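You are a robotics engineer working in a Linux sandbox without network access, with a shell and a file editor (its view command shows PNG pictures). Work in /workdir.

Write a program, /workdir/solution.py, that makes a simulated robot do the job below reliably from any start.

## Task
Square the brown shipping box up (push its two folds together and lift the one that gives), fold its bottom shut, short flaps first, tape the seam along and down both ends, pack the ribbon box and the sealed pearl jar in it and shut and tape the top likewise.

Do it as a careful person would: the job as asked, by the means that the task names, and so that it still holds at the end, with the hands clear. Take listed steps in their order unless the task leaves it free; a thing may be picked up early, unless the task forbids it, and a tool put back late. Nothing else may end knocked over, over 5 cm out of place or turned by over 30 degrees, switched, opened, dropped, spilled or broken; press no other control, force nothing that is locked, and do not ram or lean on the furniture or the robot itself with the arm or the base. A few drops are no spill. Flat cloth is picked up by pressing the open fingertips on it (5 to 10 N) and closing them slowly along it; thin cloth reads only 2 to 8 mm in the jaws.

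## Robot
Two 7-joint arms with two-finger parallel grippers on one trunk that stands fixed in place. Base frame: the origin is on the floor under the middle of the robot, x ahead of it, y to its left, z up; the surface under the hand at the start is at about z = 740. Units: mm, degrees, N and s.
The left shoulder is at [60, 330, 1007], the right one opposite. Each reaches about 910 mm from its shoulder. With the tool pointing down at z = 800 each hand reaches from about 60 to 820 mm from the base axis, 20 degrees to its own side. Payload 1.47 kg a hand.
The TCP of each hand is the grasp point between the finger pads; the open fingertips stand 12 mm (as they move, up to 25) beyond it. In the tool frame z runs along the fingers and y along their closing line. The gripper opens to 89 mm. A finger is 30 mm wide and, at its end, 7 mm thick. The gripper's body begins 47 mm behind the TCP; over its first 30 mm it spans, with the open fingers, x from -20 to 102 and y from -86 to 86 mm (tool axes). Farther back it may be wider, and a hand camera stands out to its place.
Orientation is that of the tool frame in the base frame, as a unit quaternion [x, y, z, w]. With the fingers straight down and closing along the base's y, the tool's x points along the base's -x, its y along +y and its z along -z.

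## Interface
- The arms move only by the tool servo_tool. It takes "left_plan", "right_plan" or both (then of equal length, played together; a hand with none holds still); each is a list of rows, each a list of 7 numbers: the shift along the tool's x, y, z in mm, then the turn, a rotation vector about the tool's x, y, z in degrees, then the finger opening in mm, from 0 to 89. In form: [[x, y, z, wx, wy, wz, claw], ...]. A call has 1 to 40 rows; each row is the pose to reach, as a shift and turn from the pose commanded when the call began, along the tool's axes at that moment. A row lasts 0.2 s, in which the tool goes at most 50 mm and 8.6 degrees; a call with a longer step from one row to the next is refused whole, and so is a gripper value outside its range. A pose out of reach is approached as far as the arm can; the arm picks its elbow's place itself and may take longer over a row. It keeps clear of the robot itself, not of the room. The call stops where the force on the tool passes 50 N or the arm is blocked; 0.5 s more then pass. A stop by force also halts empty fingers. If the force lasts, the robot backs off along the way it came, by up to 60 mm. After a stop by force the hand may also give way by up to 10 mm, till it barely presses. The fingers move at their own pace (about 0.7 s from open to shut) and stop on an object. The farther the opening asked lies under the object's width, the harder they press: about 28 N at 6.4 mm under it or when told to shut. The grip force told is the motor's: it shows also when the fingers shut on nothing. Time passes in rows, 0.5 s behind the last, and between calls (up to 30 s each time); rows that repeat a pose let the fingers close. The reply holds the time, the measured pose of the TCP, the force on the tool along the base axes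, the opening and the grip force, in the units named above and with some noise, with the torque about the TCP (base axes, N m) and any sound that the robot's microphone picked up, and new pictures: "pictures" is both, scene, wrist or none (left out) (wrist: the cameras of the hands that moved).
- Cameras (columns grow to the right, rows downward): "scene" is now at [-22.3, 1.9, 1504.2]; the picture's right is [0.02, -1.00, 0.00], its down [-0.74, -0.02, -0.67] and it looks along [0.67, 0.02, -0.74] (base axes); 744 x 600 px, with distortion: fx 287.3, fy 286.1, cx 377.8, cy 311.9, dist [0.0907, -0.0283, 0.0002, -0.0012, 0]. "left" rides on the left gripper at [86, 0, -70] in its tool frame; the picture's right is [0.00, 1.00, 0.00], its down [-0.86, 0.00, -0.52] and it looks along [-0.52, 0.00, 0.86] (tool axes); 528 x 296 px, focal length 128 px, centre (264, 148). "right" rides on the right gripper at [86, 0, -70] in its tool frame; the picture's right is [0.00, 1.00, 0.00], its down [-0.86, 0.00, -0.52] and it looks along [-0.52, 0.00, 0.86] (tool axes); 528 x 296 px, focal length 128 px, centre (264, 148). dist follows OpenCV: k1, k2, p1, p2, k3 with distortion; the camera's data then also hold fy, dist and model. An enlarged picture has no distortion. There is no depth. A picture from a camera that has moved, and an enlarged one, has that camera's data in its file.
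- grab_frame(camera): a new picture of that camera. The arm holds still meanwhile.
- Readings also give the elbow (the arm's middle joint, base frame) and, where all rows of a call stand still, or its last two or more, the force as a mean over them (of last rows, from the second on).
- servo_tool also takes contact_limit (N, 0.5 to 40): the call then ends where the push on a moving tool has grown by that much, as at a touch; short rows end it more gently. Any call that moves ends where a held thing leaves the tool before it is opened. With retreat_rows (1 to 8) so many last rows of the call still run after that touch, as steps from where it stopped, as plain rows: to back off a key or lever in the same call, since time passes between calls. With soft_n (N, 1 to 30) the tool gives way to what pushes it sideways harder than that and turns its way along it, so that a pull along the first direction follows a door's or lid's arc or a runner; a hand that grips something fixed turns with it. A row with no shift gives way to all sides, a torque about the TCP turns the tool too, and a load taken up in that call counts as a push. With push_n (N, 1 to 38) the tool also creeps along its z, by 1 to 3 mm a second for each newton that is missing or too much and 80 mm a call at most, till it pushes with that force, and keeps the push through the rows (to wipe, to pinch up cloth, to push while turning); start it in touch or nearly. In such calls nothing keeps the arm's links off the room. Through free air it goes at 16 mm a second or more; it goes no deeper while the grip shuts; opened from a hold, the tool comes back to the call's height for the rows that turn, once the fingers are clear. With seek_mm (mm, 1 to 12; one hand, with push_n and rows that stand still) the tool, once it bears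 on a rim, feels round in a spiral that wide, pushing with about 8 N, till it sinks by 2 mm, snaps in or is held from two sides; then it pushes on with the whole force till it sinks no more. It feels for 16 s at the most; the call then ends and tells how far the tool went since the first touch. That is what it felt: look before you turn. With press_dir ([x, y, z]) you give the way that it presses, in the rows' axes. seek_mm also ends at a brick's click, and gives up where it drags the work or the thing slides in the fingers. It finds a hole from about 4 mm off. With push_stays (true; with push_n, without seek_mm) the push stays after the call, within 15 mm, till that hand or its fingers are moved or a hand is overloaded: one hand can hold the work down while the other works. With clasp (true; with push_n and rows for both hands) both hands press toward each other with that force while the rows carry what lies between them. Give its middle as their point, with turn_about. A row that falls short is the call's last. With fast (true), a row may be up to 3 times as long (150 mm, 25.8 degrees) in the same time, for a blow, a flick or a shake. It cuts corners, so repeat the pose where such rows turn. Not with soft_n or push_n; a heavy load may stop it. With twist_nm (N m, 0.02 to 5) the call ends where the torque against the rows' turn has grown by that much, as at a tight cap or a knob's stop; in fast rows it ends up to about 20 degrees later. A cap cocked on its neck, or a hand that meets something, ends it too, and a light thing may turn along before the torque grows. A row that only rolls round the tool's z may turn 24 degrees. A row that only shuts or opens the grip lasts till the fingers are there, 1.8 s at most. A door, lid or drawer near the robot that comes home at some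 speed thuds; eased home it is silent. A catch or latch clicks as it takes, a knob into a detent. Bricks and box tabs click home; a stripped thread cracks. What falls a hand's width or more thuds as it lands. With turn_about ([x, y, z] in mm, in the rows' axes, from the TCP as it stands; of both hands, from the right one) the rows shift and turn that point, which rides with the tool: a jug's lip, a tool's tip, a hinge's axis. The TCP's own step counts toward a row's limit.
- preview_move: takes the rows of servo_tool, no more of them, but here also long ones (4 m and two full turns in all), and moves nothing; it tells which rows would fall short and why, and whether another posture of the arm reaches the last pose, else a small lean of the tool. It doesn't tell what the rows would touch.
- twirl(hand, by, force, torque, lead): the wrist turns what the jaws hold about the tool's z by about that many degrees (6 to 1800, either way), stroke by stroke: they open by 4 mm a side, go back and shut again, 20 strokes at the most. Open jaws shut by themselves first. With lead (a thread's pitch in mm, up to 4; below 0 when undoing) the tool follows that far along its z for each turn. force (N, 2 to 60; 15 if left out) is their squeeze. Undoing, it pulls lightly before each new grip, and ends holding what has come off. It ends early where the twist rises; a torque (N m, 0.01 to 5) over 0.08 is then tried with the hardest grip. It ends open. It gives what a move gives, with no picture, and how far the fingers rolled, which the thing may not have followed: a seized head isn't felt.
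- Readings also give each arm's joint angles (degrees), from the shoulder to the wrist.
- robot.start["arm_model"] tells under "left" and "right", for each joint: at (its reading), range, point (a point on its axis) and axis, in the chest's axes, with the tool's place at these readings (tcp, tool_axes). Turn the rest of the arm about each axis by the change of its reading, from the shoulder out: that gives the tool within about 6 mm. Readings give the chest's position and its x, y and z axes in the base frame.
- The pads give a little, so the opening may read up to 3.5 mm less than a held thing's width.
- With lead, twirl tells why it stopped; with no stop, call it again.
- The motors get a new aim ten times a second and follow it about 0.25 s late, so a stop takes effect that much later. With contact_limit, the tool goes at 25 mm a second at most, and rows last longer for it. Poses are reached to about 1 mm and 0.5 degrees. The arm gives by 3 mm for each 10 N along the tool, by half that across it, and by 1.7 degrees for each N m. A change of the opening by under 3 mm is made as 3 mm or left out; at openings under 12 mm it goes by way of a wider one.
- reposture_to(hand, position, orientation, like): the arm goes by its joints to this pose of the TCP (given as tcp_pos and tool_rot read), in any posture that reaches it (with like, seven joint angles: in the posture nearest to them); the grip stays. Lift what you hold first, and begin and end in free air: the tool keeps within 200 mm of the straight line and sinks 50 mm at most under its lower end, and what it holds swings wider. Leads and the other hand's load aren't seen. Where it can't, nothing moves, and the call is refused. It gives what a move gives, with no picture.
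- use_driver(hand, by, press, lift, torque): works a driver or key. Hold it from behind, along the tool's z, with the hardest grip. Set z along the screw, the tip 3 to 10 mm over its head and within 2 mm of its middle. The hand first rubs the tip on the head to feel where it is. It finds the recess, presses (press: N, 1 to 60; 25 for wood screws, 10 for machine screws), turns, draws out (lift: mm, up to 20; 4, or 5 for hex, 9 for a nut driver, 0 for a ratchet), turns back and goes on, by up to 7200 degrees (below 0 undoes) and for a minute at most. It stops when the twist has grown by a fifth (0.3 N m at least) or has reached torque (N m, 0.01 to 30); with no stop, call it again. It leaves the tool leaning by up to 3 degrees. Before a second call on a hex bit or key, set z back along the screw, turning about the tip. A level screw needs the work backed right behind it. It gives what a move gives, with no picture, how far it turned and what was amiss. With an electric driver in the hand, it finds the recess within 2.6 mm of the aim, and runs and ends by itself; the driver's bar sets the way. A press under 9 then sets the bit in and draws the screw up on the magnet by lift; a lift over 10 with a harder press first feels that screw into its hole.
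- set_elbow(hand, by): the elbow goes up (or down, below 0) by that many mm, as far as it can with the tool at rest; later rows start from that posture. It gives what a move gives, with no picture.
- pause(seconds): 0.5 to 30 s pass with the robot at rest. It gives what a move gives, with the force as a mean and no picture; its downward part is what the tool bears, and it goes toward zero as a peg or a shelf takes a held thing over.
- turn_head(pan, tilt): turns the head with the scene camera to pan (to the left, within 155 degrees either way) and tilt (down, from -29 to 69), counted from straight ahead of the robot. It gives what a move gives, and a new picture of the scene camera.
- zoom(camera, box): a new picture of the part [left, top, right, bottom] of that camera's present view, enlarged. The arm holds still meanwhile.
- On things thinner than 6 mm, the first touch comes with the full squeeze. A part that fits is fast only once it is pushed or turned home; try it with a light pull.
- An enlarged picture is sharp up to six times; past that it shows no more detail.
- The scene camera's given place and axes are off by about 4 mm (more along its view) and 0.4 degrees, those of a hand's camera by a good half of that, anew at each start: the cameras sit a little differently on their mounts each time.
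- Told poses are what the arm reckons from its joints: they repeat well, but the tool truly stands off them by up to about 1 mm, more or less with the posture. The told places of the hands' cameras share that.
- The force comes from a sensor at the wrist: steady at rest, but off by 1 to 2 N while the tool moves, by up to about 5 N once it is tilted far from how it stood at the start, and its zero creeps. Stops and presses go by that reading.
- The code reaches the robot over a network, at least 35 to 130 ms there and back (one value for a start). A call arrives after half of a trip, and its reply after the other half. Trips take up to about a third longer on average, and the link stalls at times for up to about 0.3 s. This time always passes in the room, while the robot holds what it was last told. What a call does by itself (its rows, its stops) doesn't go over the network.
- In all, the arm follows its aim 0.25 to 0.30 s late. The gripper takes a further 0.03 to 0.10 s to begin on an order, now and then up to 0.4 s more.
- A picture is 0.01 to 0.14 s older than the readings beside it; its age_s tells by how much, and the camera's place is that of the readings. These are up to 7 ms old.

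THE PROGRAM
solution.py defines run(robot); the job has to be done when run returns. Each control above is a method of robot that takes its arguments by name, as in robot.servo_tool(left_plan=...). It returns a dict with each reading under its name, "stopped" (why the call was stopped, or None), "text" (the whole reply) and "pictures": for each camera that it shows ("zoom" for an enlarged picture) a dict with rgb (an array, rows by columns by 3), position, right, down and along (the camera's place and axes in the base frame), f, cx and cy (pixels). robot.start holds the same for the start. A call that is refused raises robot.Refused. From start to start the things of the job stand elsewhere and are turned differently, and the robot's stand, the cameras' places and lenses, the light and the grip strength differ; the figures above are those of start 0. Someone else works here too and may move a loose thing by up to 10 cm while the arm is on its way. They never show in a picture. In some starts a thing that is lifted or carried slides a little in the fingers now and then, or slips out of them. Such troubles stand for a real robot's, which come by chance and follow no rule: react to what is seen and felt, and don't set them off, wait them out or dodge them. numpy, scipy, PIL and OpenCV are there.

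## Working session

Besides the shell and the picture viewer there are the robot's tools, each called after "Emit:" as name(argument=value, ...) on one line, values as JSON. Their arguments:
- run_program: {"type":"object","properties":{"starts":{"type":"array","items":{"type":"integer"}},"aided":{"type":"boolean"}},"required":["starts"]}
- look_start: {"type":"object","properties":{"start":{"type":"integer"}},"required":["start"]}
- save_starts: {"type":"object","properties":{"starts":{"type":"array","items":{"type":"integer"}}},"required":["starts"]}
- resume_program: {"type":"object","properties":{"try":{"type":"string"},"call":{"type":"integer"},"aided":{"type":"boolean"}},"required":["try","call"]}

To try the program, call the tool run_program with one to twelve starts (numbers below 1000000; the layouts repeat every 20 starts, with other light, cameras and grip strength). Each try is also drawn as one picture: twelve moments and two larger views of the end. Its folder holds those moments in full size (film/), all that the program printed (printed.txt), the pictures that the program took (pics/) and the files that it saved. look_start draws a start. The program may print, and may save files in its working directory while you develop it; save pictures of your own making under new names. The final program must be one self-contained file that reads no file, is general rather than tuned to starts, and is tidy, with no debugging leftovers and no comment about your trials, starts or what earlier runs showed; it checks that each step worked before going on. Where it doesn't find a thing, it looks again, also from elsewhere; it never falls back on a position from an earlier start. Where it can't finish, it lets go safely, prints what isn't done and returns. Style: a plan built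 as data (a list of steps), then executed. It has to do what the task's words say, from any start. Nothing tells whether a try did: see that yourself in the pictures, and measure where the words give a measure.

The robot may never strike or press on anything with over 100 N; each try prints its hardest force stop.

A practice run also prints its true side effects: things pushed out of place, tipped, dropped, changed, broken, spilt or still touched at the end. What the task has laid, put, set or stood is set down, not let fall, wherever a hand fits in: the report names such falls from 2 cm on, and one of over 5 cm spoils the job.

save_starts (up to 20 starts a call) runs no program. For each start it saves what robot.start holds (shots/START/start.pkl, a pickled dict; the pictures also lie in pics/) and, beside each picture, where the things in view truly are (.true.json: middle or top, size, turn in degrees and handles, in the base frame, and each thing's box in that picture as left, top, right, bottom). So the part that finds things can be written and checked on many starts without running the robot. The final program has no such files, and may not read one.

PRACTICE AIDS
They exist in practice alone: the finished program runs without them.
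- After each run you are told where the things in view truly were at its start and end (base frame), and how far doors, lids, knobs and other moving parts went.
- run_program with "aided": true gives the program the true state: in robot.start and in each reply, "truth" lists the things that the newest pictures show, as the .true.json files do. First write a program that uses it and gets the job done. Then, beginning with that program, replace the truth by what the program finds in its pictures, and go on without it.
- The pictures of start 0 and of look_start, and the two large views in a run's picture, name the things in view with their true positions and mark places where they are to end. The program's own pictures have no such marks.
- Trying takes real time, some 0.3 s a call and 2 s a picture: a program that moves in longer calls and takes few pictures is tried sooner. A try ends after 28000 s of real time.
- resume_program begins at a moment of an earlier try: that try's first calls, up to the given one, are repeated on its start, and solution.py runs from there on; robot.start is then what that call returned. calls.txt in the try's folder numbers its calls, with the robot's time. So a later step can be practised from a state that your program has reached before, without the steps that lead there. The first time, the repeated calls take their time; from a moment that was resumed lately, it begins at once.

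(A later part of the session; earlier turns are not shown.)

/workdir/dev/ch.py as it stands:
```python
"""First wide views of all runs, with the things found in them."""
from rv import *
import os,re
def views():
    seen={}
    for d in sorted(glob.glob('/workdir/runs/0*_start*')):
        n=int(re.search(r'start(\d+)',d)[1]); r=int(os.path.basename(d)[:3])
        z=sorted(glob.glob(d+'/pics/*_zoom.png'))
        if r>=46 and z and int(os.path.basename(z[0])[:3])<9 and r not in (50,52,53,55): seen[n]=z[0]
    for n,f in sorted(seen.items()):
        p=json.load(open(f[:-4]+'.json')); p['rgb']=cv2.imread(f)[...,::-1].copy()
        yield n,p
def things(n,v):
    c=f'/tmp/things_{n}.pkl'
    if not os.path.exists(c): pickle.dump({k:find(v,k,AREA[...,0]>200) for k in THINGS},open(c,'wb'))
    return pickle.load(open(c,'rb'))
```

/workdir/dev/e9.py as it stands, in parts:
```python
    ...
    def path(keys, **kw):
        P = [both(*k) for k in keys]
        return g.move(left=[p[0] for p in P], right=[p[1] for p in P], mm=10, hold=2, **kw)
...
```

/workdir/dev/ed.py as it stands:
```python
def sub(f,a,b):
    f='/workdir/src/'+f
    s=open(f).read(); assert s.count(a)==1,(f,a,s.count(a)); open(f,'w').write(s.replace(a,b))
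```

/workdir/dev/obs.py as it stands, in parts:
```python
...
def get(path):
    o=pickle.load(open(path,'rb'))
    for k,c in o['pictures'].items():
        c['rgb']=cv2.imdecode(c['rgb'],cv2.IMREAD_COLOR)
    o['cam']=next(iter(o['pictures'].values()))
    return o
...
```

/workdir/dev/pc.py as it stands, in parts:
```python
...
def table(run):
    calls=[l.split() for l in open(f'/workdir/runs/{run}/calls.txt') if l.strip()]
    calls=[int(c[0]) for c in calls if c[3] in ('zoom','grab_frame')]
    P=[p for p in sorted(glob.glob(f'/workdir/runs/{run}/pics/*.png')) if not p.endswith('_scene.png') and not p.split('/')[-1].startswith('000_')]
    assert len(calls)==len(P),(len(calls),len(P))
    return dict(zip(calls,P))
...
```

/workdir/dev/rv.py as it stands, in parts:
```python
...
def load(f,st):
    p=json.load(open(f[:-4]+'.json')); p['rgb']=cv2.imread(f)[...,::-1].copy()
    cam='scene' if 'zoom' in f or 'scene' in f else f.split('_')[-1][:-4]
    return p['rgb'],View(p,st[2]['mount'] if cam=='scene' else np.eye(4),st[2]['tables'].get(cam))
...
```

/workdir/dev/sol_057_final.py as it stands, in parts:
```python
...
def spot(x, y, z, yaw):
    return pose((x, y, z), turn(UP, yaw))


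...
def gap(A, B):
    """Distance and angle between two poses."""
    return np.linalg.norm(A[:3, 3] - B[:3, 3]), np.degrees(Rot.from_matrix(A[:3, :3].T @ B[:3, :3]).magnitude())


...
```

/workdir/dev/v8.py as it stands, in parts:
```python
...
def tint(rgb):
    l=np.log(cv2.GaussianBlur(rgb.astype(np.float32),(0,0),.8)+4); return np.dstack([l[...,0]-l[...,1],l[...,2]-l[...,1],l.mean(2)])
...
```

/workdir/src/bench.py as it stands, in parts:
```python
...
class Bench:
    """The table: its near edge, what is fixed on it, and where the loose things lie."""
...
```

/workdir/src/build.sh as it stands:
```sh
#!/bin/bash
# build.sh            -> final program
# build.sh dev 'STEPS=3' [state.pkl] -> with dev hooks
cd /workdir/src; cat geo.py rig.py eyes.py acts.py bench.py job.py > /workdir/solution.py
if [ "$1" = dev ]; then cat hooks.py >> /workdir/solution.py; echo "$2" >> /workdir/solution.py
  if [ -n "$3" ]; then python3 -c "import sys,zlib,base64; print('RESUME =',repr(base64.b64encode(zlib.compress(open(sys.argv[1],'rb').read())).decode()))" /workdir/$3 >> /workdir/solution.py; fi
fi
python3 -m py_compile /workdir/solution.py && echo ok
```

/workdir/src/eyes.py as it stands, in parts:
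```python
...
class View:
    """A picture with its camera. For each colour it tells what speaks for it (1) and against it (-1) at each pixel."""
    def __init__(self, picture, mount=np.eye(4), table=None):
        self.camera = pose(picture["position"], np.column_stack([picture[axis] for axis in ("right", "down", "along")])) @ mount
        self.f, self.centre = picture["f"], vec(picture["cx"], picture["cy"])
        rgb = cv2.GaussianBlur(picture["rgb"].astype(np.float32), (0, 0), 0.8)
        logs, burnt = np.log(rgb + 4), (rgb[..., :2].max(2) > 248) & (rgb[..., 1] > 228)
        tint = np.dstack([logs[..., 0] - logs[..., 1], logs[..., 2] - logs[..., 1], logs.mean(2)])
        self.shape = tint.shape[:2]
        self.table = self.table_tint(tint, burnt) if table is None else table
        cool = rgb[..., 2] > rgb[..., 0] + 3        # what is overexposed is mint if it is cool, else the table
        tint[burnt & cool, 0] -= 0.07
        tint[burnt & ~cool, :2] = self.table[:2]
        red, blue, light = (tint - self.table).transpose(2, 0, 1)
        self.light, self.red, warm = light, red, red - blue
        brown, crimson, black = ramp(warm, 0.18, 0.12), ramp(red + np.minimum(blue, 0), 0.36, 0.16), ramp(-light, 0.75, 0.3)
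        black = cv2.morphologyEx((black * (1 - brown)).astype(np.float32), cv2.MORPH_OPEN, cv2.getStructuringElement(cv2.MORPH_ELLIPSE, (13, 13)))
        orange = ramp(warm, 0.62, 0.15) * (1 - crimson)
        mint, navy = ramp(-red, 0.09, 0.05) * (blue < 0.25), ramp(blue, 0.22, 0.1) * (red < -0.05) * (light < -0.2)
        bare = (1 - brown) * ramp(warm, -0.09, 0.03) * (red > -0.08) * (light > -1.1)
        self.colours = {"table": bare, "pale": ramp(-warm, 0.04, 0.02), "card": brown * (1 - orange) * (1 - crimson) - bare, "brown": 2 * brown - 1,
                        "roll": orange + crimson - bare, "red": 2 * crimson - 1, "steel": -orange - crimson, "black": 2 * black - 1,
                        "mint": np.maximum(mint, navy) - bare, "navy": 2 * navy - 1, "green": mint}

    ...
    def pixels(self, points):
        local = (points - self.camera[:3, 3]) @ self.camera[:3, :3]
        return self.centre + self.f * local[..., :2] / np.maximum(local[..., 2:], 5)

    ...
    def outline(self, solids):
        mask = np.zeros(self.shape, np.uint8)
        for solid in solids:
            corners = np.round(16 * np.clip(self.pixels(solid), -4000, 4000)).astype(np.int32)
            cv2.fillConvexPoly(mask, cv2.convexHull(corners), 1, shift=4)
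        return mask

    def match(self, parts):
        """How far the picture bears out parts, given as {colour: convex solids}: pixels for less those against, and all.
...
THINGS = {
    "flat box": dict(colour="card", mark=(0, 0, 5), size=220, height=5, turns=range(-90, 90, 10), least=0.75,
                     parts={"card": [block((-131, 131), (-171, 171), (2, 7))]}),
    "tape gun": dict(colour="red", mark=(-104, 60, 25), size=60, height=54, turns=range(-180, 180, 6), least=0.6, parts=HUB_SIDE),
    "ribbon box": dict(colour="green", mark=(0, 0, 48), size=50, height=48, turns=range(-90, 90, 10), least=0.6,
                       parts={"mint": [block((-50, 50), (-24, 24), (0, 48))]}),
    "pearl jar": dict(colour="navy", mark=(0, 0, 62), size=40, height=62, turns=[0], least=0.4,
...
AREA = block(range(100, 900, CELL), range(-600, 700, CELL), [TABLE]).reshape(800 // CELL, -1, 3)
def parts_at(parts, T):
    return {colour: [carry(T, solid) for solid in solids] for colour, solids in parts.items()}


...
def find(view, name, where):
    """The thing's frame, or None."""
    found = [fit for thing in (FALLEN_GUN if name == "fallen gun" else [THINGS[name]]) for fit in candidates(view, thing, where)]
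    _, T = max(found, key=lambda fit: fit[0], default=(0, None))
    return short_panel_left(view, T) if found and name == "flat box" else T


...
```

```bash
cd /workdir && src/build.sh && cat dev/rv.py | head -30; cat > dev/t11.py <<'EOF'
import ch
from rv import *
import os
d=[]
for n,p in ch.views():
    v=View(p); c=f'/tmp/things_{n}.pkl'
    o=pickle.load(open(c,'rb')) if os.path.exists(c) else {}
    new={}
    for k in THINGS:
        J=new[k]=find(v,k,AREA[...,0]>200)
        if J is None: print('MISSING',n,k)
        elif o.get(k) is None: print('new',n,k,J[:2,3].round())
        else:
            g=gap(J,o[k]); d.append((round(g[0],1),round(g[1]*(k!='pearl jar')),n,k))
    pickle.dump(new,open(c,'wb'))
print(len(d),sorted(d)[-6:],sorted(d,key=lambda e:e[1])[-4:])
EOF
time dev/py dev/t11.py
```

```text
ok
"""Load a run's pictures as Views."""
import sys, glob, json, pickle, cv2, numpy as np
sys.path.insert(0,'/workdir/dev')
from obs import src, save, draw, crop
ns=src('geo.py','rig.py','eyes.py','acts.py','bench.py','job.py'); globals().update({k:v for k,v in ns.items() if not k.startswith('__')})
def state(run,k=-1):
    return pickle.load(open(sorted(glob.glob(f'/workdir/runs/{run}/state_*.pkl'))[k],'rb'))[2]
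def pics(run,cam='zoom'): return sorted(glob.glob(f'/workdir/runs/{run}/pics/*_{cam}.png'))
def load(f,st):
    p=json.load(open(f[:-4]+'.json')); p['rgb']=cv2.imread(f)[...,::-1].copy()
    cam='scene' if 'zoom' in f or 'scene' in f else f.split('_')[-1][:-4]
    return p['rgb'],View(p,st[2]['mount'] if cam=='scene' else np.eye(4),st[2]['tables'].get(cam))
def at_call(run,n):
    """Path of the picture taken at call n (or the last before)."""
    L=[l for l in open(f'/workdir/runs/{run}/log.txt') if ' zoom scene' in l or ' grab_frame' in l or ' zoom left' in l or ' zoom right' in l]
    P=[p for p in sorted(glob.glob(f'/workdir/runs/{run}/pics/*.png')) if not p.endswith('_scene.png') and not p.split('/')[-1].startswith('000_')]
    assert len(L)==len(P),(len(L),len(P))
    return [p for l,p in zip(L,P) if int(l.split()[0])<=n][-1]
new 103 ribbon box [ 497. -203.]
MISSING 116 ribbon box
278 [(np.float64(1.7), 0, 104, 'flat box'), (np.float64(1.8), 0, 7, 'pearl jar'), (np.float64(1.8), 0, 26, 'flat box'), (np.float64(1.8), 0, 105, 'tape gun'), (np.float64(1.9), 0, 57, 'ribbon box'), (np.float64(2.3), 0, 102, 'pearl jar')] [(np.float64(0.2), 180, 5, 'ribbon box'), (np.float64(0.1), 180, 23, 'ribbon box'), (np.float64(0.1), 180, 32, 'ribbon box'), (np.float64(0.1), 180, 58, 'ribbon box')]
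real	0m51.776s
user	0m49.877s
sys	0m0.373s
```

```bash
cd /workdir && cat > dev/t12.py <<'EOF'
import ch
from rv import *
out=[]
for n,p in ch.views():
    v=View(p); th=THINGS['ribbon box']
    old=th['least']; th['least']=0
    T=find(v,'ribbon box',AREA[...,0]>200); th['least']=old
    a,b=v.match(parts_at(th['parts'],T))
    m=v.outline(parts_at(th['parts'],T)['mint'])>0
    out.append((round(a/b,2),n,T[:2,3].round().tolist(),np.percentile(v.red[m],[20,50,80]).round(2).tolist()))
    if n in (116,103):
        c=v.pixels(T[:3,3]).astype(int); 
        im=p['rgb'][c[1]-60:c[1]+50,c[0]-70:c[0]+70]; mm=((v.colours['mint']+1)*127).astype(np.uint8)[c[1]-60:c[1]+50,c[0]-70:c[0]+70]
        cv2.imwrite(f'/workdir/pics/t12_{n}.png',cv2.resize(np.hstack([im[...,::-1],np.dstack([mm]*3)]),None,fx=3,fy=3))
for o in sorted(out)[:10]: print(o)
cv2.imwrite('/workdir/pics/t12.png',np.vstack([cv2.imread(f'/workdir/pics/t12_{n}.png') for n in (116,103)]))
EOF
dev/py dev/t12.py
```

```text
(np.float64(0.59), 116, [498.0, -118.0], [-0.22, -0.15, -0.09])
(np.float64(0.77), 110, [570.0, -123.0], [-0.24, -0.15, -0.09])
(np.float64(0.8), 103, [497.0, -203.0], [-0.23, -0.18, -0.11])
(np.float64(0.83), 119, [560.0, -136.0], [-0.24, -0.2, -0.14])
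(np.float64(0.84), 12, [574.0, -274.0], [-0.26, -0.24, -0.19])
(np.float64(0.84), 33, [552.0, -236.0], [-0.25, -0.23, -0.2])
(np.float64(0.85), 108, [569.0, -242.0], [-0.26, -0.24, -0.19])
(np.float64(0.85), 112, [587.0, -268.0], [-0.27, -0.25, -0.2])
(np.float64(0.86), 5, [612.0, -207.0], [-0.23, -0.21, -0.15])
(np.float64(0.86), 9, [596.0, -193.0], [-0.24, -0.21, -0.17])
```

View /workdir/pics/t12.png

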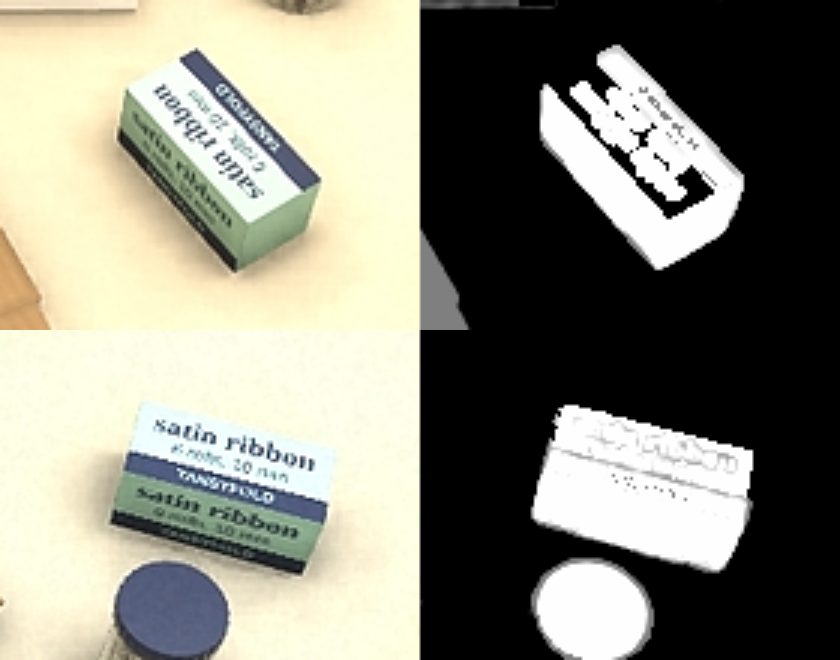

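```bash
cd /workdir && cat > dev/t13.py <<'EOF'
import ch
from rv import *
res={}
for n,p in ch.views():
    v=View(p); th=ch.things(n,v)
    if th['ribbon box'] is None: th['ribbon box']=find(v,'ribbon box',AREA[...,0]>200)
    if th['ribbon box'] is None: th['ribbon box']=spot(498,-118,740,30)
    a,b=v.match(parts_at(THINGS['ribbon box']['parts'],th['ribbon box']))
    B=Bench(v,th); res[n]=(round(a/b,2),B.fixed,B.foot)
f=sys.argv[1]; pickle.dump(res,open(f,'wb'))
if len(sys.argv)>2:
    o=pickle.load(open(sys.argv[2],'rb'))
    print(sorted((r[0],o[n][0],n) for n,r in res.items())[:6])
    print(sorted(((int((r[1]^o[n][1]).sum()),n,r[2]-o[n][2]) for n,r in res.items()),reverse=True)[:6])
EOF
dev/py dev/t13.py /tmp/a.pkl
cat > /tmp/e3.py <<'EOF'
from ed import sub
sub("eyes.py", '''        cool = rgb[..., 2] > rgb[..., 0] + 3        # what is overexposed is mint if it is cool, else the table
        tint[burnt & cool, 0] -= 0.07
''', '''        cool = (rgb[..., 2] > rgb[..., 0] + 3) | (tint[..., 0] < min(self.table[0], 0) - 0.025)
        tint[burnt & cool, 0] -= 0.07               # what is overexposed is mint if it is cool, else the table
''')
sub("eyes.py", '''turns=range(-90, 90, 10), least=0.6,
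                       parts={"mint"''', '''turns=range(-90, 90, 10), least=0.5,
                       parts={"mint"''')
EOF
dev/py /tmp/e3.py; dev/py dev/t13.py /tmp/b.pkl /tmp/a.pkl
```

```text
[(np.float64(0.76), np.float64(0.54), 116), (np.float64(0.77), np.float64(0.77), 110), (np.float64(0.83), np.float64(0.83), 119), (np.float64(0.84), np.float64(0.84), 12), (np.float64(0.84), np.float64(0.84), 33), (np.float64(0.85), np.float64(0.8), 103)]
[(0, 136, np.float64(0.0)), (0, 127, np.float64(0.0)), (0, 121, np.float64(0.0)), (0, 119, np.float64(0.0)), (0, 118, np.float64(0.0)), (0, 117, np.float64(0.0))]
```

```bash
cd /workdir && src/build.sh && cat > dev/unused.py <<'EOF'
import ast,re,collections
s=open('/workdir/solution.py').read(); t=ast.parse(s)
names=collections.Counter(re.findall(r'[A-Za-z_]\w*',s))
for n in ast.walk(t):
    if isinstance(n,(ast.FunctionDef,ast.ClassDef)) and names[n.name]<2: print('unused def',n.name)
    if isinstance(n,ast.Name) and isinstance(n.ctx,ast.Store) and names[n.id]<2: print('unused var',n.id,n.lineno)
    if isinstance(n,ast.arg) and names[n.arg]<2: print('unused arg',n.arg,n.lineno)
    if isinstance(n,ast.FunctionDef):
        used={m.id for m in ast.walk(n) if isinstance(m,ast.Name) and isinstance(m.ctx,ast.Load)}
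        for m in ast.walk(n):
            if isinstance(m,ast.Name) and isinstance(m.ctx,ast.Store) and m.id not in used and m.id!='_': print('local unused',n.name,m.id,m.lineno)
        for a in n.args.args:
            if a.arg not in used and a.arg!='self': print('arg unused',n.name,a.arg)
print(len(s.splitlines()), max(map(len,s.splitlines())))
EOF
python3 dev/unused.py; cp solution.py dev/sol_064_final.py
```

```text
ok
unused def run
1457 158
```

Emit:
run_program(starts=[140,141,142,143,144,145,146,147,148,149,150,151])

```text
start 140: the program ran to its end; ended at 791 s after 442 calls; force stops 0; side effects: none; picture: runs/064_start140/film.png
truly, at the start (base frame, mm): ribbon box middle [693.0, -242.0, 764.0], turned -74.0 degrees; brown shipping box inside top [450.0, 205.0, 813.0], turned -107.0 degrees; sealed pearl jar middle [437.0, -292.0, 771.0], turned 25.0 degrees; swift spindle middle [465.0, -517.0, 790.0], turned 90.0 degrees; upper foot middle [500.0, -615.0, 753.0], turned -2.0 degrees; bearing ring middle [525.0, -517.0, 768.0], turned 90.0 degrees; yarn peg middle [445.0, -465.0, 789.0], turned 90.0 degrees; yarn peg middle [495.0, -465.0, 789.0], turned 90.0 degrees; yarn peg middle [545.0, -465.0, 789.0], turned 90.0 degrees; bearing ring middle [585.0, -517.0, 768.0], turned 90.0 degrees; lower foot middle [500.0, -805.0, 753.0], turned -90.0 degrees; peg block middle [520.0, -493.0, 752.0], turned -90.0 degrees; yarn peg middle [595.0, -465.0, 789.0], turned 90.0 degrees; brown shipping box left bottom flap middle [423.0, 245.0, 748.0], turned to 0.0 degrees (shut 90.0, open 0.0); brown shipping box front bottom flap middle [410.0, 218.0, 742.0], turned to 0.0 degrees (shut 90.0, open 0.0); brown shipping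 box left wall middle [511.0, 218.0, 748.0], turned to 2.0 degrees (shut 90.0, open 0.0)
truly, at the end (base frame, mm): brown shipping box middle [443.0, 138.0, 802.0], turned -1.0 degrees; yarn peg middle [445.0, -465.0, 789.0], turned 90.0 degrees; yarn peg middle [495.0, -465.0, 789.0], turned 90.0 degrees; yarn peg middle [545.0, -465.0, 789.0], turned 90.0 degrees; red tape gun middle [524.0, 442.0, 769.0], turned 2.0 degrees; swift spindle middle [465.0, -517.0, 790.0], turned 90.0 degrees; brown shipping box front top flap middle [442.0, 102.0, 863.0], turned to 90.3 degrees (shut 90.0, open 0.0); yarn peg middle [595.0, -465.0, 789.0], turned 90.0 degrees; brown shipping box left top flap middle [379.0, 69.0, 859.0], turned to 90.3 degrees (shut 90.0, open 0.0); bearing ring middle [525.0, -517.0, 768.0], turned 90.0 degrees; peg block middle [520.0, -493.0, 752.0], turned -90.0 degrees
truly, parts that move: brown shipping box left bottom flap turns from 90 (shut) to 0 (open) degrees: 0 at the start, 0 to 168.2 on the way, 89.7 at the end; brown shipping box front bottom flap turns from 90 (shut) to 0 (open) degrees: 0 at the start, 0 to 90.5 on the way, 90 at the end; brown shipping box left wall turns from 90 (shut) to 0 (open) degrees: 2 at the start, 2 to 135 on the way, 87.2 at the end; brown shipping box back bottom flap turns from 90 (shut) to 0 (open) degrees: 0 at the start, 0 to 90.5 on the way, 90 at the end; brown shipping box left top flap turns from 90 (shut) to 0 (open) degrees: 0 at the start, 0 to 166.1 on the way, 90.3 at the end; brown shipping box front top flap turns from 90 (shut) to 0 (open) degrees: 0 at the start, -110 to 90.4 on the way, 90.3 at the end; brown shipping box back wall turns from 90 (shut) to 0 (open) degrees: 178 at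 the start, 45 to 178 on the way, 92.8 at the end; brown shipping box right wall turns from 90 (shut) to 0 (open) degrees: 2 at the start, 2 to 135 on the way, 87.2 at the end
The box is packed and taped.

start 141: the program ran to its end; ended at 893 s after 487 calls; force stops 0; side effects: none; picture: runs/064_start141/film.png
truly, at the start (base frame, mm): ribbon box middle [604.0, -175.0, 764.0], turned -46.0 degrees; brown shipping box inside top [362.0, 77.0, 813.0], turned -95.0 degrees; sealed pearl jar middle [429.0, -229.0, 771.0], turned 58.0 degrees; brown shipping box left wall middle [419.0, 102.0, 748.0], turned to 2.0 degrees (shut 90.0, open 0.0); brown shipping box left bottom flap middle [327.0, 110.0, 748.0], turned to 0.0 degrees (shut 90.0, open 0.0); brown shipping box left top flap middle [511.0, 93.0, 748.0], turned to 0.0 degrees (shut 90.0, open 0.0); brown shipping box front bottom flap middle [320.0, 81.0, 742.0], turned to 0.0 degrees (shut 90.0, open 0.0); brown shipping box front top flap middle [512.0, 63.0, 742.0], turned to 0.0 degrees (shut 90.0, open 0.0); yarn peg middle [395.0, -415.0, 789.0], turned 90.0 degrees; yarn peg middle [445.0, -415.0, 789.0], turned 90.0 degrees; leaflet middle [695.0, 146.0, 873.0], turned -94.0 degrees; brown shipping box back wall middle [403.0, -68.0, 751.0], turned to 178.0 degrees (shut 90.0, open 0.0); yarn peg middle [495.0, -415.0, 789.0], turned 90.0 degrees; brown shipping box back top flap middle [499.0, -77.0, 751.0], turned to 0.0 degrees (shut 90.0, open 0.0); brown shipping box back bottom flap middle [307.0, -59.0, 751.0], turned to 0.0 degrees (shut 90.0, open 0.0); yarn peg middle [545.0, -415.0, 789.0], turned 90.0 degrees
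truly, at the end (base frame, mm): brown shipping box middle [378.0, 178.0, 802.0], turned -13.0 degrees; yarn peg middle [395.0, -415.0, 789.0], turned 90.0 degrees; yarn peg middle [445.0, -415.0, 789.0], turned 90.0 degrees; yarn peg middle [495.0, -415.0, 789.0], turned 90.0 degrees; brown shipping box front top flap middle [370.0, 143.0, 863.0], turned to 90.3 degrees (shut 90.0, open 0.0); swift spindle middle [415.0, -467.0, 790.0], turned 90.0 degrees; yarn peg middle [545.0, -415.0, 789.0], turned 90.0 degrees; brown shipping box left top flap middle [301.0, 124.0, 859.0], turned to 90.3 degrees (shut 90.0, open 0.0); bearing ring middle [475.0, -467.0, 768.0], turned 90.0 degrees; red tape gun middle [521.0, 472.0, 769.0], turned -15.0 degrees; peg block middle [470.0, -442.0, 752.0], turned -90.0 degrees; brown shipping box right top flap middle [429.0, 91.0, 858.0], turned to 91.2 degrees (shut 90.0, open 0.0); bearing ring middle [535.0, -467.0, 768.0], turned 90.0 degrees; brown shipping box back top flap middle [360.0, 72.0, 863.0], turned to 90.4 degrees (shut 90.0, open 0.0); brown shipping box left wall middle [266.0, 130.0, 802.0], turned to 87.2 degrees (shut 90.0, open 0.0); upper foot middle [450.0, -565.0, 753.0], turned -2.0 degrees
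truly, parts that move: brown shipping box left wall turns from 90 (shut) to 0 (open) degrees: 2 at the start, 2 to 135 on the way, 87.2 at the end; brown shipping box left bottom flap turns from 90 (shut) to 0 (open) degrees: 0 at the start, 0 to 169.1 on the way, 89.7 at the end; brown shipping box left top flap turns from 90 (shut) to 0 (open) degrees: 0 at the start, 0 to 164.7 on the way, 90.3 at the end; brown shipping box front bottom flap turns from 90 (shut) to 0 (open) degrees: 0 at the start, 0 to 90.4 on the way, 90 at the end; brown shipping box front top flap turns from 90 (shut) to 0 (open) degrees: 0 at the start, -109.1 to 90.4 on the way, 90.3 at the end; brown shipping box back wall turns from 90 (shut) to 0 (open) degrees: 178 at the start, 45 to 178 on the way, 92.8 at the end; brown shipping box back top flap turns from 90 (shut) to 0 (open) degrees: 0 at the start, -107.1 to 90.4 on the way, 90.4 at the end; brown shipping box back bottom flap turns from 90 (shut) to 0 (open) degrees: 0 at the start, 0 to 90.4 on the way, 90 at the end
The box is packed and taped.

start 142: the program ran to its end; ended at 880 s after 481 calls; force stops 0; side effects: none; picture: runs/064_start142/film.png
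truly, at the start (base frame, mm): ribbon box middle [612.0, -236.0, 764.0], turned -152.0 degrees; brown shipping box inside top [354.0, 47.0, 813.0], turned -76.0 degrees; sealed pearl jar middle [419.0, -247.0, 771.0], turned -1.0 degrees; brown shipping box left top flap middle [490.0, 111.0, 748.0], turned to 0.0 degrees (shut 90.0, open 0.0); brown shipping box left wall middle [400.0, 89.0, 748.0], turned to 2.0 degrees (shut 90.0, open 0.0); brown shipping box front top flap middle [501.0, 82.0, 742.0], turned to 0.0 degrees (shut 90.0, open 0.0); brown shipping box back wall middle [440.0, -76.0, 751.0], turned to 178.0 degrees (shut 90.0, open 0.0); brown shipping box left bottom flap middle [310.0, 67.0, 748.0], turned to 0.0 degrees (shut 90.0, open 0.0); brown shipping box front bottom flap middle [313.0, 37.0, 742.0], turned to 0.0 degrees (shut 90.0, open 0.0); brown shipping box back top flap middle [533.0, -54.0, 751.0], turned to 0.0 degrees (shut 90.0, open 0.0); brown shipping box back bottom flap middle [346.0, -99.0, 751.0], turned to 0.0 degrees (shut 90.0, open 0.0); yarn peg middle [445.0, -465.0, 789.0], turned 90.0 degrees; yarn peg middle [495.0, -465.0, 789.0], turned 90.0 degrees; yarn peg middle [545.0, -465.0, 789.0], turned 90.0 degrees; yarn peg middle [595.0, -465.0, 789.0], turned 90.0 degrees; swift spindle middle [465.0, -517.0, 790.0], turned 90.0 degrees
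truly, at the end (base frame, mm): brown shipping box middle [443.0, 130.0, 802.0], turned -2.0 degrees; yarn peg middle [445.0, -465.0, 789.0], turned 90.0 degrees; yarn peg middle [495.0, -465.0, 789.0], turned 90.0 degrees; yarn peg middle [545.0, -465.0, 789.0], turned 90.0 degrees; swift spindle middle [465.0, -517.0, 790.0], turned 90.0 degrees; brown shipping box front top flap middle [442.0, 94.0, 863.0], turned to 90.3 degrees (shut 90.0, open 0.0); red tape gun middle [547.0, 351.0, 769.0], turned -29.0 degrees; yarn peg middle [595.0, -465.0, 789.0], turned 90.0 degrees; bearing ring middle [525.0, -517.0, 768.0], turned 90.0 degrees; brown shipping box left top flap middle [378.0, 61.0, 859.0], turned to 90.1 degrees (shut 90.0, open 0.0); peg block middle [520.0, -492.0, 752.0], turned -90.0 degrees; brown shipping box back top flap middle [447.0, 22.0, 863.0], turned to 90.3 degrees (shut 90.0, open 0.0)
truly, parts that move: brown shipping box left top flap turns from 90 (shut) to 0 (open) degrees: 0 at the start, 0 to 165.3 on the way, 90.1 at the end; brown shipping box left wall turns from 90 (shut) to 0 (open) degrees: 2 at the start, 2 to 135 on the way, 87.2 at the end; brown shipping box front top flap turns from 90 (shut) to 0 (open) degrees: 0 at the start, -106.9 to 90.4 on the way, 90.3 at the end; brown shipping box back wall turns from 90 (shut) to 0 (open) degrees: 178 at the start, 45 to 178 on the way, 92.8 at the end; brown shipping box left bottom flap turns from 90 (shut) to 0 (open) degrees: 0 at the start, 0 to 170 on the way, 89.7 at the end; brown shipping box front bottom flap turns from 90 (shut) to 0 (open) degrees: 0 at the start, 0 to 90.4 on the way, 90 at the end; brown shipping box back top flap turns from 90 (shut) to 0 (open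) degrees: 0 at the start, -110.3 to 90.4 on the way, 90.3 at the end; brown shipping box back bottom flap turns from 90 (shut) to 0 (open) degrees: 0 at the start, 0 to 90.4 on the way, 90 at the end
The box is packed and taped.

start 143: the program ran to its end; ended at 1011 s after 555 calls; force stops 0; side effects: none; picture: runs/064_start143/film.png
truly, at the start (base frame, mm): ribbon box middle [504.0, -194.0, 764.0], turned -106.0 degrees; brown shipping box inside top [461.0, 219.0, 813.0], turned -133.0 degrees; sealed pearl jar middle [407.0, -154.0, 771.0], turned 76.0 degrees; brown shipping box back top flap middle [477.0, 13.0, 751.0], turned to 0.0 degrees (shut 90.0, open 0.0); brown shipping box back wall middle [407.0, 79.0, 751.0], turned to 178.0 degrees (shut 90.0, open 0.0); brown shipping box left bottom flap middle [454.0, 266.0, 748.0], turned to 0.0 degrees (shut 90.0, open 0.0); brown shipping box front bottom flap middle [431.0, 247.0, 742.0], turned to 0.0 degrees (shut 90.0, open 0.0); brown shipping box back bottom flap middle [336.0, 144.0, 751.0], turned to 0.0 degrees (shut 90.0, open 0.0); brown shipping box left wall middle [522.0, 204.0, 748.0], turned to 2.0 degrees (shut 90.0, open 0.0); brown shipping box front top flap middle [572.0, 116.0, 742.0], turned to 0.0 degrees (shut 90.0, open 0.0); brown shipping box left top flap middle [590.0, 141.0, 748.0], turned to 0.0 degrees (shut 90.0, open 0.0); red tape gun middle [504.0, 416.0, 769.0], turned -15.0 degrees; leaflet middle [806.0, -38.0, 873.0], turned -88.0 degrees
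truly, at the end (base frame, mm): brown shipping box middle [463.0, 158.0, 802.0], turned -1.0 degrees; yarn peg middle [445.0, -465.0, 789.0], turned 90.0 degrees; yarn peg middle [495.0, -465.0, 789.0], turned 90.0 degrees; red tape gun middle [505.0, 407.0, 769.0], turned -17.0 degrees; brown shipping box front top flap middle [462.0, 123.0, 863.0], turned to 90.3 degrees (shut 90.0, open 0.0); yarn peg middle [545.0, -465.0, 789.0], turned 90.0 degrees; swift spindle middle [465.0, -517.0, 790.0], turned 90.0 degrees; brown shipping box left top flap middle [398.0, 89.0, 859.0], turned to 90.4 degrees (shut 90.0, open 0.0); yarn peg middle [595.0, -465.0, 789.0], turned 90.0 degrees; bearing ring middle [525.0, -517.0, 768.0], turned 90.0 degrees; peg block middle [520.0, -492.0, 752.0], turned -90.0 degrees; brown shipping box right top flap middle [531.0, 84.0, 858.0], turned to 91.3 degrees (shut 90.0, open 0.0); brown shipping box back top flap middle [467.0, 51.0, 863.0], turned to 90.4 degrees (shut 90.0, open 0.0)
truly, parts that move: brown shipping box back top flap turns from 90 (shut) to 0 (open) degrees: 0 at the start, -106.7 to 90.4 on the way, 90.4 at the end; brown shipping box back wall turns from 90 (shut) to 0 (open) degrees: 178 at the start, 45 to 178 on the way, 92.8 at the end; brown shipping box left bottom flap turns from 90 (shut) to 0 (open) degrees: 0 at the start, 0 to 168.3 on the way, 89.7 at the end; brown shipping box front bottom flap turns from 90 (shut) to 0 (open) degrees: 0 at the start, 0 to 90.6 on the way, 90 at the end; brown shipping box back bottom flap turns from 90 (shut) to 0 (open) degrees: 0 at the start, 0 to 90.6 on the way, 90 at the end; brown shipping box left wall turns from 90 (shut) to 0 (open) degrees: 2 at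 the start, 2 to 135 on the way, 87.2 at the end; brown shipping box front top flap turns from 90 (shut) to 0 (open) degrees: 0 at the start, -110.7 to 90.4 on the way, 90.3 at the end; brown shipping box left top flap turns from 90 (shut) to 0 (open) degrees: 0 at the start, 0 to 165.5 on the way, 90.4 at the end
pack the ribbon box: stopped in row 6 (right hand): the held thing left the tool; the commanded pose is now the measured one
tape the top: the roller is caught
The box is packed and taped.

start 144: the program ran to its end; ended at 831 s after 452 calls; force stops 0; side effects: none; picture: runs/064_start144/film.png
truly, at the start (base frame, mm): ribbon box middle [634.0, -91.0, 764.0], turned 3.0 degrees; brown shipping box inside top [475.0, 205.0, 813.0], turned -90.0 degrees; sealed pearl jar middle [418.0, -177.0, 771.0], turned -137.0 degrees; upper foot middle [550.0, -565.0, 753.0], turned -2.0 degrees; swift spindle middle [515.0, -467.0, 790.0], turned 90.0 degrees; yarn peg middle [495.0, -415.0, 789.0], turned 90.0 degrees; bearing ring middle [575.0, -467.0, 768.0], turned 90.0 degrees; yarn peg middle [545.0, -415.0, 789.0], turned 90.0 degrees; lower foot middle [550.0, -755.0, 753.0], turned -90.0 degrees; yarn peg middle [595.0, -415.0, 789.0], turned 90.0 degrees; bearing ring middle [635.0, -467.0, 768.0], turned 90.0 degrees; peg block middle [570.0, -443.0, 752.0], turned -90.0 degrees; brown shipping box left bottom flap middle [438.0, 235.0, 748.0], turned to 0.0 degrees (shut 90.0, open 0.0); yarn peg middle [645.0, -415.0, 789.0], turned 90.0 degrees; brown shipping box front bottom flap middle [434.0, 205.0, 742.0], turned to 0.0 degrees (shut 90.0, open 0.0); brown shipping box left wall middle [530.0, 235.0, 748.0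], turned to 2.0 degrees (shut 90.0, open 0.0)
truly, at the end (base frame, mm): brown shipping box middle [443.0, 176.0, 802.0], turned -1.0 degrees; yarn peg middle [495.0, -415.0, 789.0], turned 90.0 degrees; brown shipping box front top flap middle [442.0, 140.0, 863.0], turned to 90.3 degrees (shut 90.0, open 0.0); yarn peg middle [545.0, -415.0, 789.0], turned 90.0 degrees; swift spindle middle [515.0, -467.0, 790.0], turned 90.0 degrees; brown shipping box left top flap middle [378.0, 107.0, 859.0], turned to 90.3 degrees (shut 90.0, open 0.0); yarn peg middle [595.0, -415.0, 789.0], turned 90.0 degrees; red tape gun middle [547.0, 448.0, 769.0], turned -12.0 degrees; brown shipping box right top flap middle [510.0, 101.0, 858.0], turned to 91.2 degrees (shut 90.0, open 0.0); brown shipping box back top flap middle [447.0, 68.0, 863.0], turned to 90.4 degrees (shut 90.0, open 0.0); bearing ring middle [575.0, -467.0, 768.0], turned 90.0 degrees; yarn peg middle [645.0, -415.0, 789.0], turned 90.0 degrees; peg block middle [570.0, -443.0, 752.0], turned -90.0 degrees; brown shipping box left wall middle [342.0, 106.0, 802.0], turned to 87.2 degrees (shut 90.0, open 0.0)
truly, parts that move: brown shipping box left bottom flap turns from 90 (shut) to 0 (open) degrees: 0 at the start, 0 to 169.2 on the way, 89.7 at the end; brown shipping box front bottom flap turns from 90 (shut) to 0 (open) degrees: 0 at the start, 0 to 90.4 on the way, 90 at the end; brown shipping box left wall turns from 90 (shut) to 0 (open) degrees: 2 at the start, 2 to 135 on the way, 87.2 at the end; brown shipping box back bottom flap turns from 90 (shut) to 0 (open) degrees: 0 at the start, 0 to 90.4 on the way, 90 at the end; brown shipping box left top flap turns from 90 (shut) to 0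 (open) degrees: 0 at the start, 0 to 163.1 on the way, 90.3 at the end; brown shipping box front top flap turns from 90 (shut) to 0 (open) degrees: 0 at the start, -110.2 to 90.3 on the way, 90.3 at the end; brown shipping box right bottom flap turns from 90 (shut) to 0 (open) degrees: -0 at the start, -0 to 163.9 on the way, 89.7 at the end; brown shipping box back wall turns from 90 (shut) to 0 (open) degrees: 178 at the start, 45 to 178 on the way, 92.8 at the end
The box is packed and taped.

start 145: the program ran to its end; ended at 809 s after 447 calls; force stops 0; side effects: none; picture: runs/064_start145/film.png
truly, at the start (base frame, mm): ribbon box middle [616.0, -207.0, 764.0], turned -133.0 degrees; brown shipping box inside top [491.0, 203.0, 813.0], turned -101.0 degrees; sealed pearl jar middle [455.0, -149.0, 771.0], turned 49.0 degrees; upper foot middle [500.0, -565.0, 753.0], turned -2.0 degrees; swift spindle middle [465.0, -467.0, 790.0], turned 90.0 degrees; lower foot middle [500.0, -755.0, 753.0], turned -90.0 degrees; bearing ring middle [525.0, -467.0, 768.0], turned 90.0 degrees; yarn peg middle [495.0, -415.0, 789.0], turned 90.0 degrees; yarn peg middle [445.0, -415.0, 789.0], turned 90.0 degrees; bearing ring middle [585.0, -467.0, 768.0], turned 90.0 degrees; yarn peg middle [545.0, -415.0, 789.0], turned 90.0 degrees; peg block middle [520.0, -443.0, 752.0], turned -90.0 degrees; yarn peg middle [595.0, -415.0, 789.0], turned 90.0 degrees; brown shipping box left bottom flap middle [460.0, 240.0, 748.0], turned to 0.0 degrees (shut 90.0, open 0.0); brown shipping box front bottom flap middle [450.0, 211.0, 742.0], turned to 0.0 degrees (shut 90.0, open 0.0); brown shipping box left wall middle [551.0, 222.0, 748.0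], turned to 2.0 degrees (shut 90.0, open 0.0)
truly, at the end (base frame, mm): brown shipping box middle [441.0, 152.0, 802.0], turned -1.0 degrees; yarn peg middle [445.0, -415.0, 789.0], turned 90.0 degrees; yarn peg middle [495.0, -415.0, 789.0], turned 90.0 degrees; swift spindle middle [465.0, -467.0, 790.0], turned 90.0 degrees; yarn peg middle [545.0, -415.0, 789.0], turned 90.0 degrees; brown shipping box front top flap middle [441.0, 116.0, 863.0], turned to 90.3 degrees (shut 90.0, open 0.0); red tape gun middle [520.0, 411.0, 769.0], turned -11.0 degrees; yarn peg middle [595.0, -415.0, 789.0], turned 90.0 degrees; bearing ring middle [525.0, -467.0, 768.0], turned 90.0 degrees; brown shipping box left top flap middle [377.0, 82.0, 859.0], turned to 90.2 degrees (shut 90.0, open 0.0); peg block middle [520.0, -443.0, 752.0], turned -90.0 degrees; bearing ring middle [585.0, -467.0, 768.0], turned 90.0 degrees; brown shipping box right top flap middle [510.0, 77.0, 859.0], turned to 90.6 degrees (shut 90.0, open 0.0)
truly, parts that move: brown shipping box left bottom flap turns from 90 (shut) to 0 (open) degrees: 0 at the start, 0 to 167.9 on the way, 89.7 at the end; brown shipping box front bottom flap turns from 90 (shut) to 0 (open) degrees: 0 at the start, 0 to 90.5 on the way, 90 at the end; brown shipping box left wall turns from 90 (shut) to 0 (open) degrees: 2 at the start, 2 to 135 on the way, 87.2 at the end; brown shipping box back bottom flap turns from 90 (shut) to 0 (open) degrees: 0 at the start, 0 to 90.5 on the way, 90 at the end; brown shipping box left top flap turns from 90 (shut) to 0 (open) degrees: 0 at the start, 0 to 163.8 on the way, 90.2 at the end; brown shipping box right wall turns from 90 (shut) to 0 (open) degrees: 2 at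 the start, 2 to 135 on the way, 87.2 at the end; brown shipping box back wall turns from 90 (shut) to 0 (open) degrees: 178 at the start, 45 to 178 on the way, 92.8 at the end; brown shipping box right top flap turns from 90 (shut) to 0 (open) degrees: -0 at the start, -0 to 166.5 on the way, 90.6 at the end
The box is packed and taped.

start 146: the program ran to its end; ended at 925 s after 515 calls; force stops 0; side effects: none; picture: runs/064_start146/film.png
truly, at the start (base frame, mm): ribbon box middle [508.0, -363.0, 764.0], turned -164.0 degrees; brown shipping box inside top [445.0, -21.0, 813.0], turned -85.0 degrees; sealed pearl jar middle [306.0, -368.0, 771.0], turned 107.0 degrees; yarn peg middle [445.0, -565.0, 789.0], turned 90.0 degrees; yarn peg middle [495.0, -565.0, 789.0], turned 90.0 degrees; yarn peg middle [395.0, -565.0, 789.0], turned 90.0 degrees; yarn peg middle [545.0, -565.0, 789.0], turned 90.0 degrees; swift spindle middle [415.0, -617.0, 790.0], turned 90.0 degrees; brown shipping box left wall middle [497.0, 14.0, 748.0], turned to 2.0 degrees (shut 90.0, open 0.0); brown shipping box left bottom flap middle [405.0, 5.0, 748.0], turned to 0.0 degrees (shut 90.0, open 0.0); peg block middle [470.0, -593.0, 752.0], turned -90.0 degrees; bearing ring middle [475.0, -617.0, 768.0], turned 90.0 degrees; brown shipping box front bottom flap middle [403.0, -25.0, 742.0], turned to 0.0 degrees (shut 90.0, open 0.0); bearing ring middle [535.0, -617.0, 768.0], turned 90.0 degrees; brown shipping box left top flap middle [589.0, 22.0, 748.0], turned to 0.0 degrees (shut 90.0, open 0.0); brown shipping box front top flap middle [595.0, -8.0, 742.0], turned to 0.0 degrees (shut 90.0, open 0.0)
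truly, at the end (base frame, mm): brown shipping box middle [445.0, 136.0, 802.0], turned -2.0 degrees; brown shipping box front top flap middle [444.0, 100.0, 863.0], turned to 90.3 degrees (shut 90.0, open 0.0); yarn peg middle [395.0, -565.0, 789.0], turned 90.0 degrees; red tape gun middle [543.0, 323.0, 769.0], turned -18.0 degrees; yarn peg middle [445.0, -565.0, 789.0], turned 90.0 degrees; yarn peg middle [495.0, -565.0, 789.0], turned 90.0 degrees; brown shipping box left top flap middle [380.0, 67.0, 859.0], turned to 90.1 degrees (shut 90.0, open 0.0); yarn peg middle [545.0, -565.0, 789.0], turned 90.0 degrees
truly, parts that move: brown shipping box left wall turns from 90 (shut) to 0 (open) degrees: 2 at the start, 2 to 135 on the way, 87.2 at the end; brown shipping box left bottom flap turns from 90 (shut) to 0 (open) degrees: 0 at the start, 0 to 169.6 on the way, 89.7 at the end; brown shipping box front bottom flap turns from 90 (shut) to 0 (open) degrees: 0 at the start, 0 to 90.4 on the way, 90 at the end; brown shipping box left top flap turns from 90 (shut) to 0 (open) degrees: 0 at the start, 0 to 164.6 on the way, 90.1 at the end; brown shipping box front top flap turns from 90 (shut) to 0 (open) degrees: 0 at the start, -107.1 to 90.4 on the way, 90.3 at the end; brown shipping box back wall turns from 90 (shut) to 0 (open) degrees: 178 at the start, 45 to 178 on the way, 92.8 at the end; brown shipping box back bottom flap turns from 90 (shut) to 0 (open) degrees: 0 at the start, 0 to 90.4 on the way, 90 at the end; brown shipping box back top flap turns from 90 (shut) to 0 (open) degrees: 0 at the start, -107.8 to 90.4 on the way, 90.3 at the end
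tape the bottom: stopped in row 4 (right hand): the held thing left the tool; the commanded pose is now the measured one
pack the pearl jar: stopped in row 4 (right hand): the held thing left the tool; the commanded pose is now the measured one
The box is packed and taped.

start 147: the program ran to its end; ended at 901 s after 509 calls; force stops 0; side effects: tape gun is still touched; picture: runs/064_start147/film.png
truly, at the start (base frame, mm): brown shipping box middle [378.0, 149.0, 742.0], turned -12.0 degrees; ribbon box middle [707.0, -98.0, 764.0], turned 5.0 degrees; brown shipping box inside top [366.0, 95.0, 813.0], turned -12.0 degrees; sealed pearl jar middle [415.0, -107.0, 771.0], turned 12.0 degrees; brown shipping box front top flap middle [398.0, 243.0, 742.0], turned to 0.0 degrees (shut 90.0, open 0.0); brown shipping box back top flap middle [535.0, 214.0, 751.0], turned to 0.0 degrees (shut 90.0, open 0.0); brown shipping box left top flap middle [368.0, 245.0, 748.0], turned to 0.0 degrees (shut 90.0, open 0.0); red tape gun middle [486.0, 460.0, 769.0], turned -16.0 degrees; brown shipping box back wall middle [515.0, 120.0, 751.0], turned to 178.0 degrees (shut 90.0, open 0.0); brown shipping box left wall middle [348.0, 155.0, 748.0], turned to 2.0 degrees (shut 90.0, open 0.0); brown shipping box left bottom flap middle [329.0, 65.0, 748.0], turned to 0.0 degrees (shut 90.0, open 0.0); brown shipping box front bottom flap middle [358.0, 55.0, 742.0], turned to 0.0 degrees (shut 90.0, open 0.0); brown shipping box back bottom flap middle [494.0, 25.0, 751.0], turned to 0.0 degrees (shut 90.0, open 0.0); yarn peg middle [445.0, -415.0, 789.0], turned 90.0 degrees; yarn peg middle [395.0, -415.0, 789.0], turned 90.0 degrees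; yarn peg middle [495.0, -415.0, 789.0], turned 90.0 degrees
truly, at the end (base frame, mm): brown shipping box middle [443.0, 186.0, 802.0], turned -2.0 degrees; ribbon box middle [483.0, 108.0, 771.0], turned 88.0 degrees; sealed pearl jar middle [426.0, 110.0, 777.0], turned 134.0 degrees; red tape gun middle [424.0, 417.0, 1122.0], turned 0.0 degrees; yarn peg middle [395.0, -415.0, 789.0], turned 90.0 degrees; yarn peg middle [445.0, -415.0, 789.0], turned 90.0 degrees; yarn peg middle [495.0, -415.0, 789.0], turned 90.0 degrees; brown shipping box front top flap middle [442.0, 150.0, 863.0], turned to 90.3 degrees (shut 90.0, open 0.0); swift spindle middle [415.0, -467.0, 790.0], turned 90.0 degrees; yarn peg middle [545.0, -415.0, 789.0], turned 90.0 degrees; brown shipping box left top flap middle [377.0, 118.0, 859.0], turned to 90.2 degrees (shut 90.0, open 0.0); bearing ring middle [475.0, -467.0, 768.0], turned 90.0 degrees; peg block middle [470.0, -442.0, 752.0], turned -90.0 degrees; bearing ring middle [535.0, -467.0, 768.0], turned 90.0 degrees; brown shipping box right top flap middle [510.0, 110.0, 859.0], turned to 91.0 degrees (shut 90.0, open 0.0); brown shipping box back top flap middle [445.0, 78.0, 863.0], turned to 90.4 degrees (shut 90.0, open 0.0)
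truly, parts that move: brown shipping box front top flap turns from 90 (shut) to 0 (open) degrees: 0 at the start, -106.3 to 90.4 on the way, 90.3 at the end; brown shipping box back top flap turns from 90 (shut) to 0 (open) degrees: 0 at the start, -111.4 to 90.4 on the way, 90.4 at the end; brown shipping box left top flap turns from 90 (shut) to 0 (open) degrees: 0 at the start, 0 to 164.8 on the way, 90.2 at the end; brown shipping box back wall turns from 90 (shut) to 0 (open) degrees: 178 at the start, 45 to 178 on the way, 92.8 at the end; brown shipping box left wall turns from 90 (shut) to 0 (open) degrees: 2 at the start, 2 to 135 on the way, 87.2 at the end; brown shipping box left bottom flap turns from 90 (shut) to 0 (open) degrees: 0 at the start, 0 to 168.2 on the way, 89.7 at the end; brown shipping box front bottom flap turns from 90 (shut) to 0 (open) degrees: 0 at the start, 0 to 90.4 on the way, 90 at the end; brown shipping box back bottom flap turns from 90 (shut) to 0 (open) degrees: 0 at the start, 0 to 90.4 on the way, 90 at the end
tape the bottom: stopped in row 4 (right hand): the held thing left the tool; the commanded pose is now the measured one
tape the top: stopped in row 2 (right hand): the held thing left the tool; the commanded pose is now the measured one
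tape the top: reposture_to was refused: it found no way there; nothing moved
tape the top: reposture_to was refused: it found no way there; nothing moved
tape the top: reposture_to was refused: it found no way there; nothing moved
tape the top: reposture_to was refused: it found no way there; nothing moved
tape the top: reposture_to was refused: it found no way there; nothing moved
Not done: tape the top; have the gun in its place

start 148: the program ran to its end; ended at 852 s after 450 calls; force stops 0; side effects: none; picture: runs/064_start148/film.png
truly, at the start (base frame, mm): ribbon box middle [572.0, -239.0, 764.0], turned 72.0 degrees; brown shipping box inside top [475.0, 205.0, 813.0], turned -90.0 degrees; sealed pearl jar middle [591.0, -140.0, 771.0], turned 15.0 degrees; brown shipping box left bottom flap middle [437.0, 235.0, 748.0], turned to 0.0 degrees (shut 90.0, open 0.0); brown shipping box left wall middle [530.0, 235.0, 748.0], turned to 2.0 degrees (shut 90.0, open 0.0); brown shipping box front bottom flap middle [434.0, 205.0, 742.0], turned to 0.0 degrees (shut 90.0, open 0.0); red tape gun middle [544.0, 452.0, 769.0], turned -10.0 degrees; swift spindle middle [515.0, -467.0, 790.0], turned 90.0 degrees; yarn peg middle [495.0, -415.0, 789.0], turned 90.0 degrees; brown shipping box left top flap middle [622.0, 235.0, 748.0], turned to 0.0 degrees (shut 90.0, open 0.0); yarn peg middle [545.0, -415.0, 789.0], turned 90.0 degrees; brown shipping box front top flap middle [626.0, 205.0, 742.0], turned to 0.0 degrees (shut 90.0, open 0.0); upper foot middle [550.0, -565.0, 753.0], turned -2.0 degrees; brown shipping box back bottom flap middle [434.0, 65.0, 751.0], turned to 0.0 degrees (shut 90.0, open 0.0); bearing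 ring middle [575.0, -467.0, 768.0], turned 90.0 degrees; brown shipping box back wall middle [530.0, 65.0, 751.0], turned to 178.0 degrees (shut 90.0, open 0.0)
truly, at the end (base frame, mm): brown shipping box middle [443.0, 155.0, 802.0], turned -2.0 degrees; yarn peg middle [495.0, -415.0, 789.0], turned 90.0 degrees; yarn peg middle [545.0, -415.0, 789.0], turned 90.0 degrees; brown shipping box front top flap middle [442.0, 120.0, 863.0], turned to 90.3 degrees (shut 90.0, open 0.0); swift spindle middle [515.0, -467.0, 790.0], turned 90.0 degrees; yarn peg middle [595.0, -415.0, 789.0], turned 90.0 degrees; red tape gun middle [544.0, 444.0, 769.0], turned -11.0 degrees; brown shipping box left top flap middle [378.0, 87.0, 859.0], turned to 90.3 degrees (shut 90.0, open 0.0); bearing ring middle [575.0, -467.0, 768.0], turned 90.0 degrees; yarn peg middle [645.0, -415.0, 789.0], turned 90.0 degrees; peg block middle [570.0, -442.0, 752.0], turned -90.0 degrees; brown shipping box right top flap middle [510.0, 80.0, 858.0], turned to 91.4 degrees (shut 90.0, open 0.0); brown shipping box back top flap middle [446.0, 47.0, 863.0], turned to 90.4 degrees (shut 90.0, open 0.0)
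truly, parts that move: brown shipping box left bottom flap turns from 90 (shut) to 0 (open) degrees: 0 at the start, 0 to 168.4 on the way, 89.7 at the end; brown shipping box left wall turns from 90 (shut) to 0 (open) degrees: 2 at the start, 2 to 135 on the way, 87.2 at the end; brown shipping box front bottom flap turns from 90 (shut) to 0 (open) degrees: 0 at the start, 0 to 90.5 on the way, 90 at the end; brown shipping box left top flap turns from 90 (shut) to 0 (open) degrees: 0 at the start, 0 to 164.2 on the way, 90.3 at the end; brown shipping box front top flap turns from 90 (shut) to 0 (open) degrees: 0 at the start, -110.4 to 90.4 on the way, 90.3 at the end; brown shipping box back bottom flap turns from 90 (shut) to 0 (open) degrees: 0 at the start, 0 to 90.5 on the way, 90 at the end; brown shipping box back wall turns from 90 (shut) to 0 (open) degrees: 178 at the start, 45 to 178 on the way, 92.8 at the end; brown shipping box right bottom flap turns from 90 (shut) to 0 (open) degrees: -0 at the start, -0 to 167 on the way, 89.7 at the end
The box is packed and taped.

start 149: the program ran to its end; ended at 1085 s after 595 calls; force stops 0; side effects: none; picture: runs/064_start149/film.png
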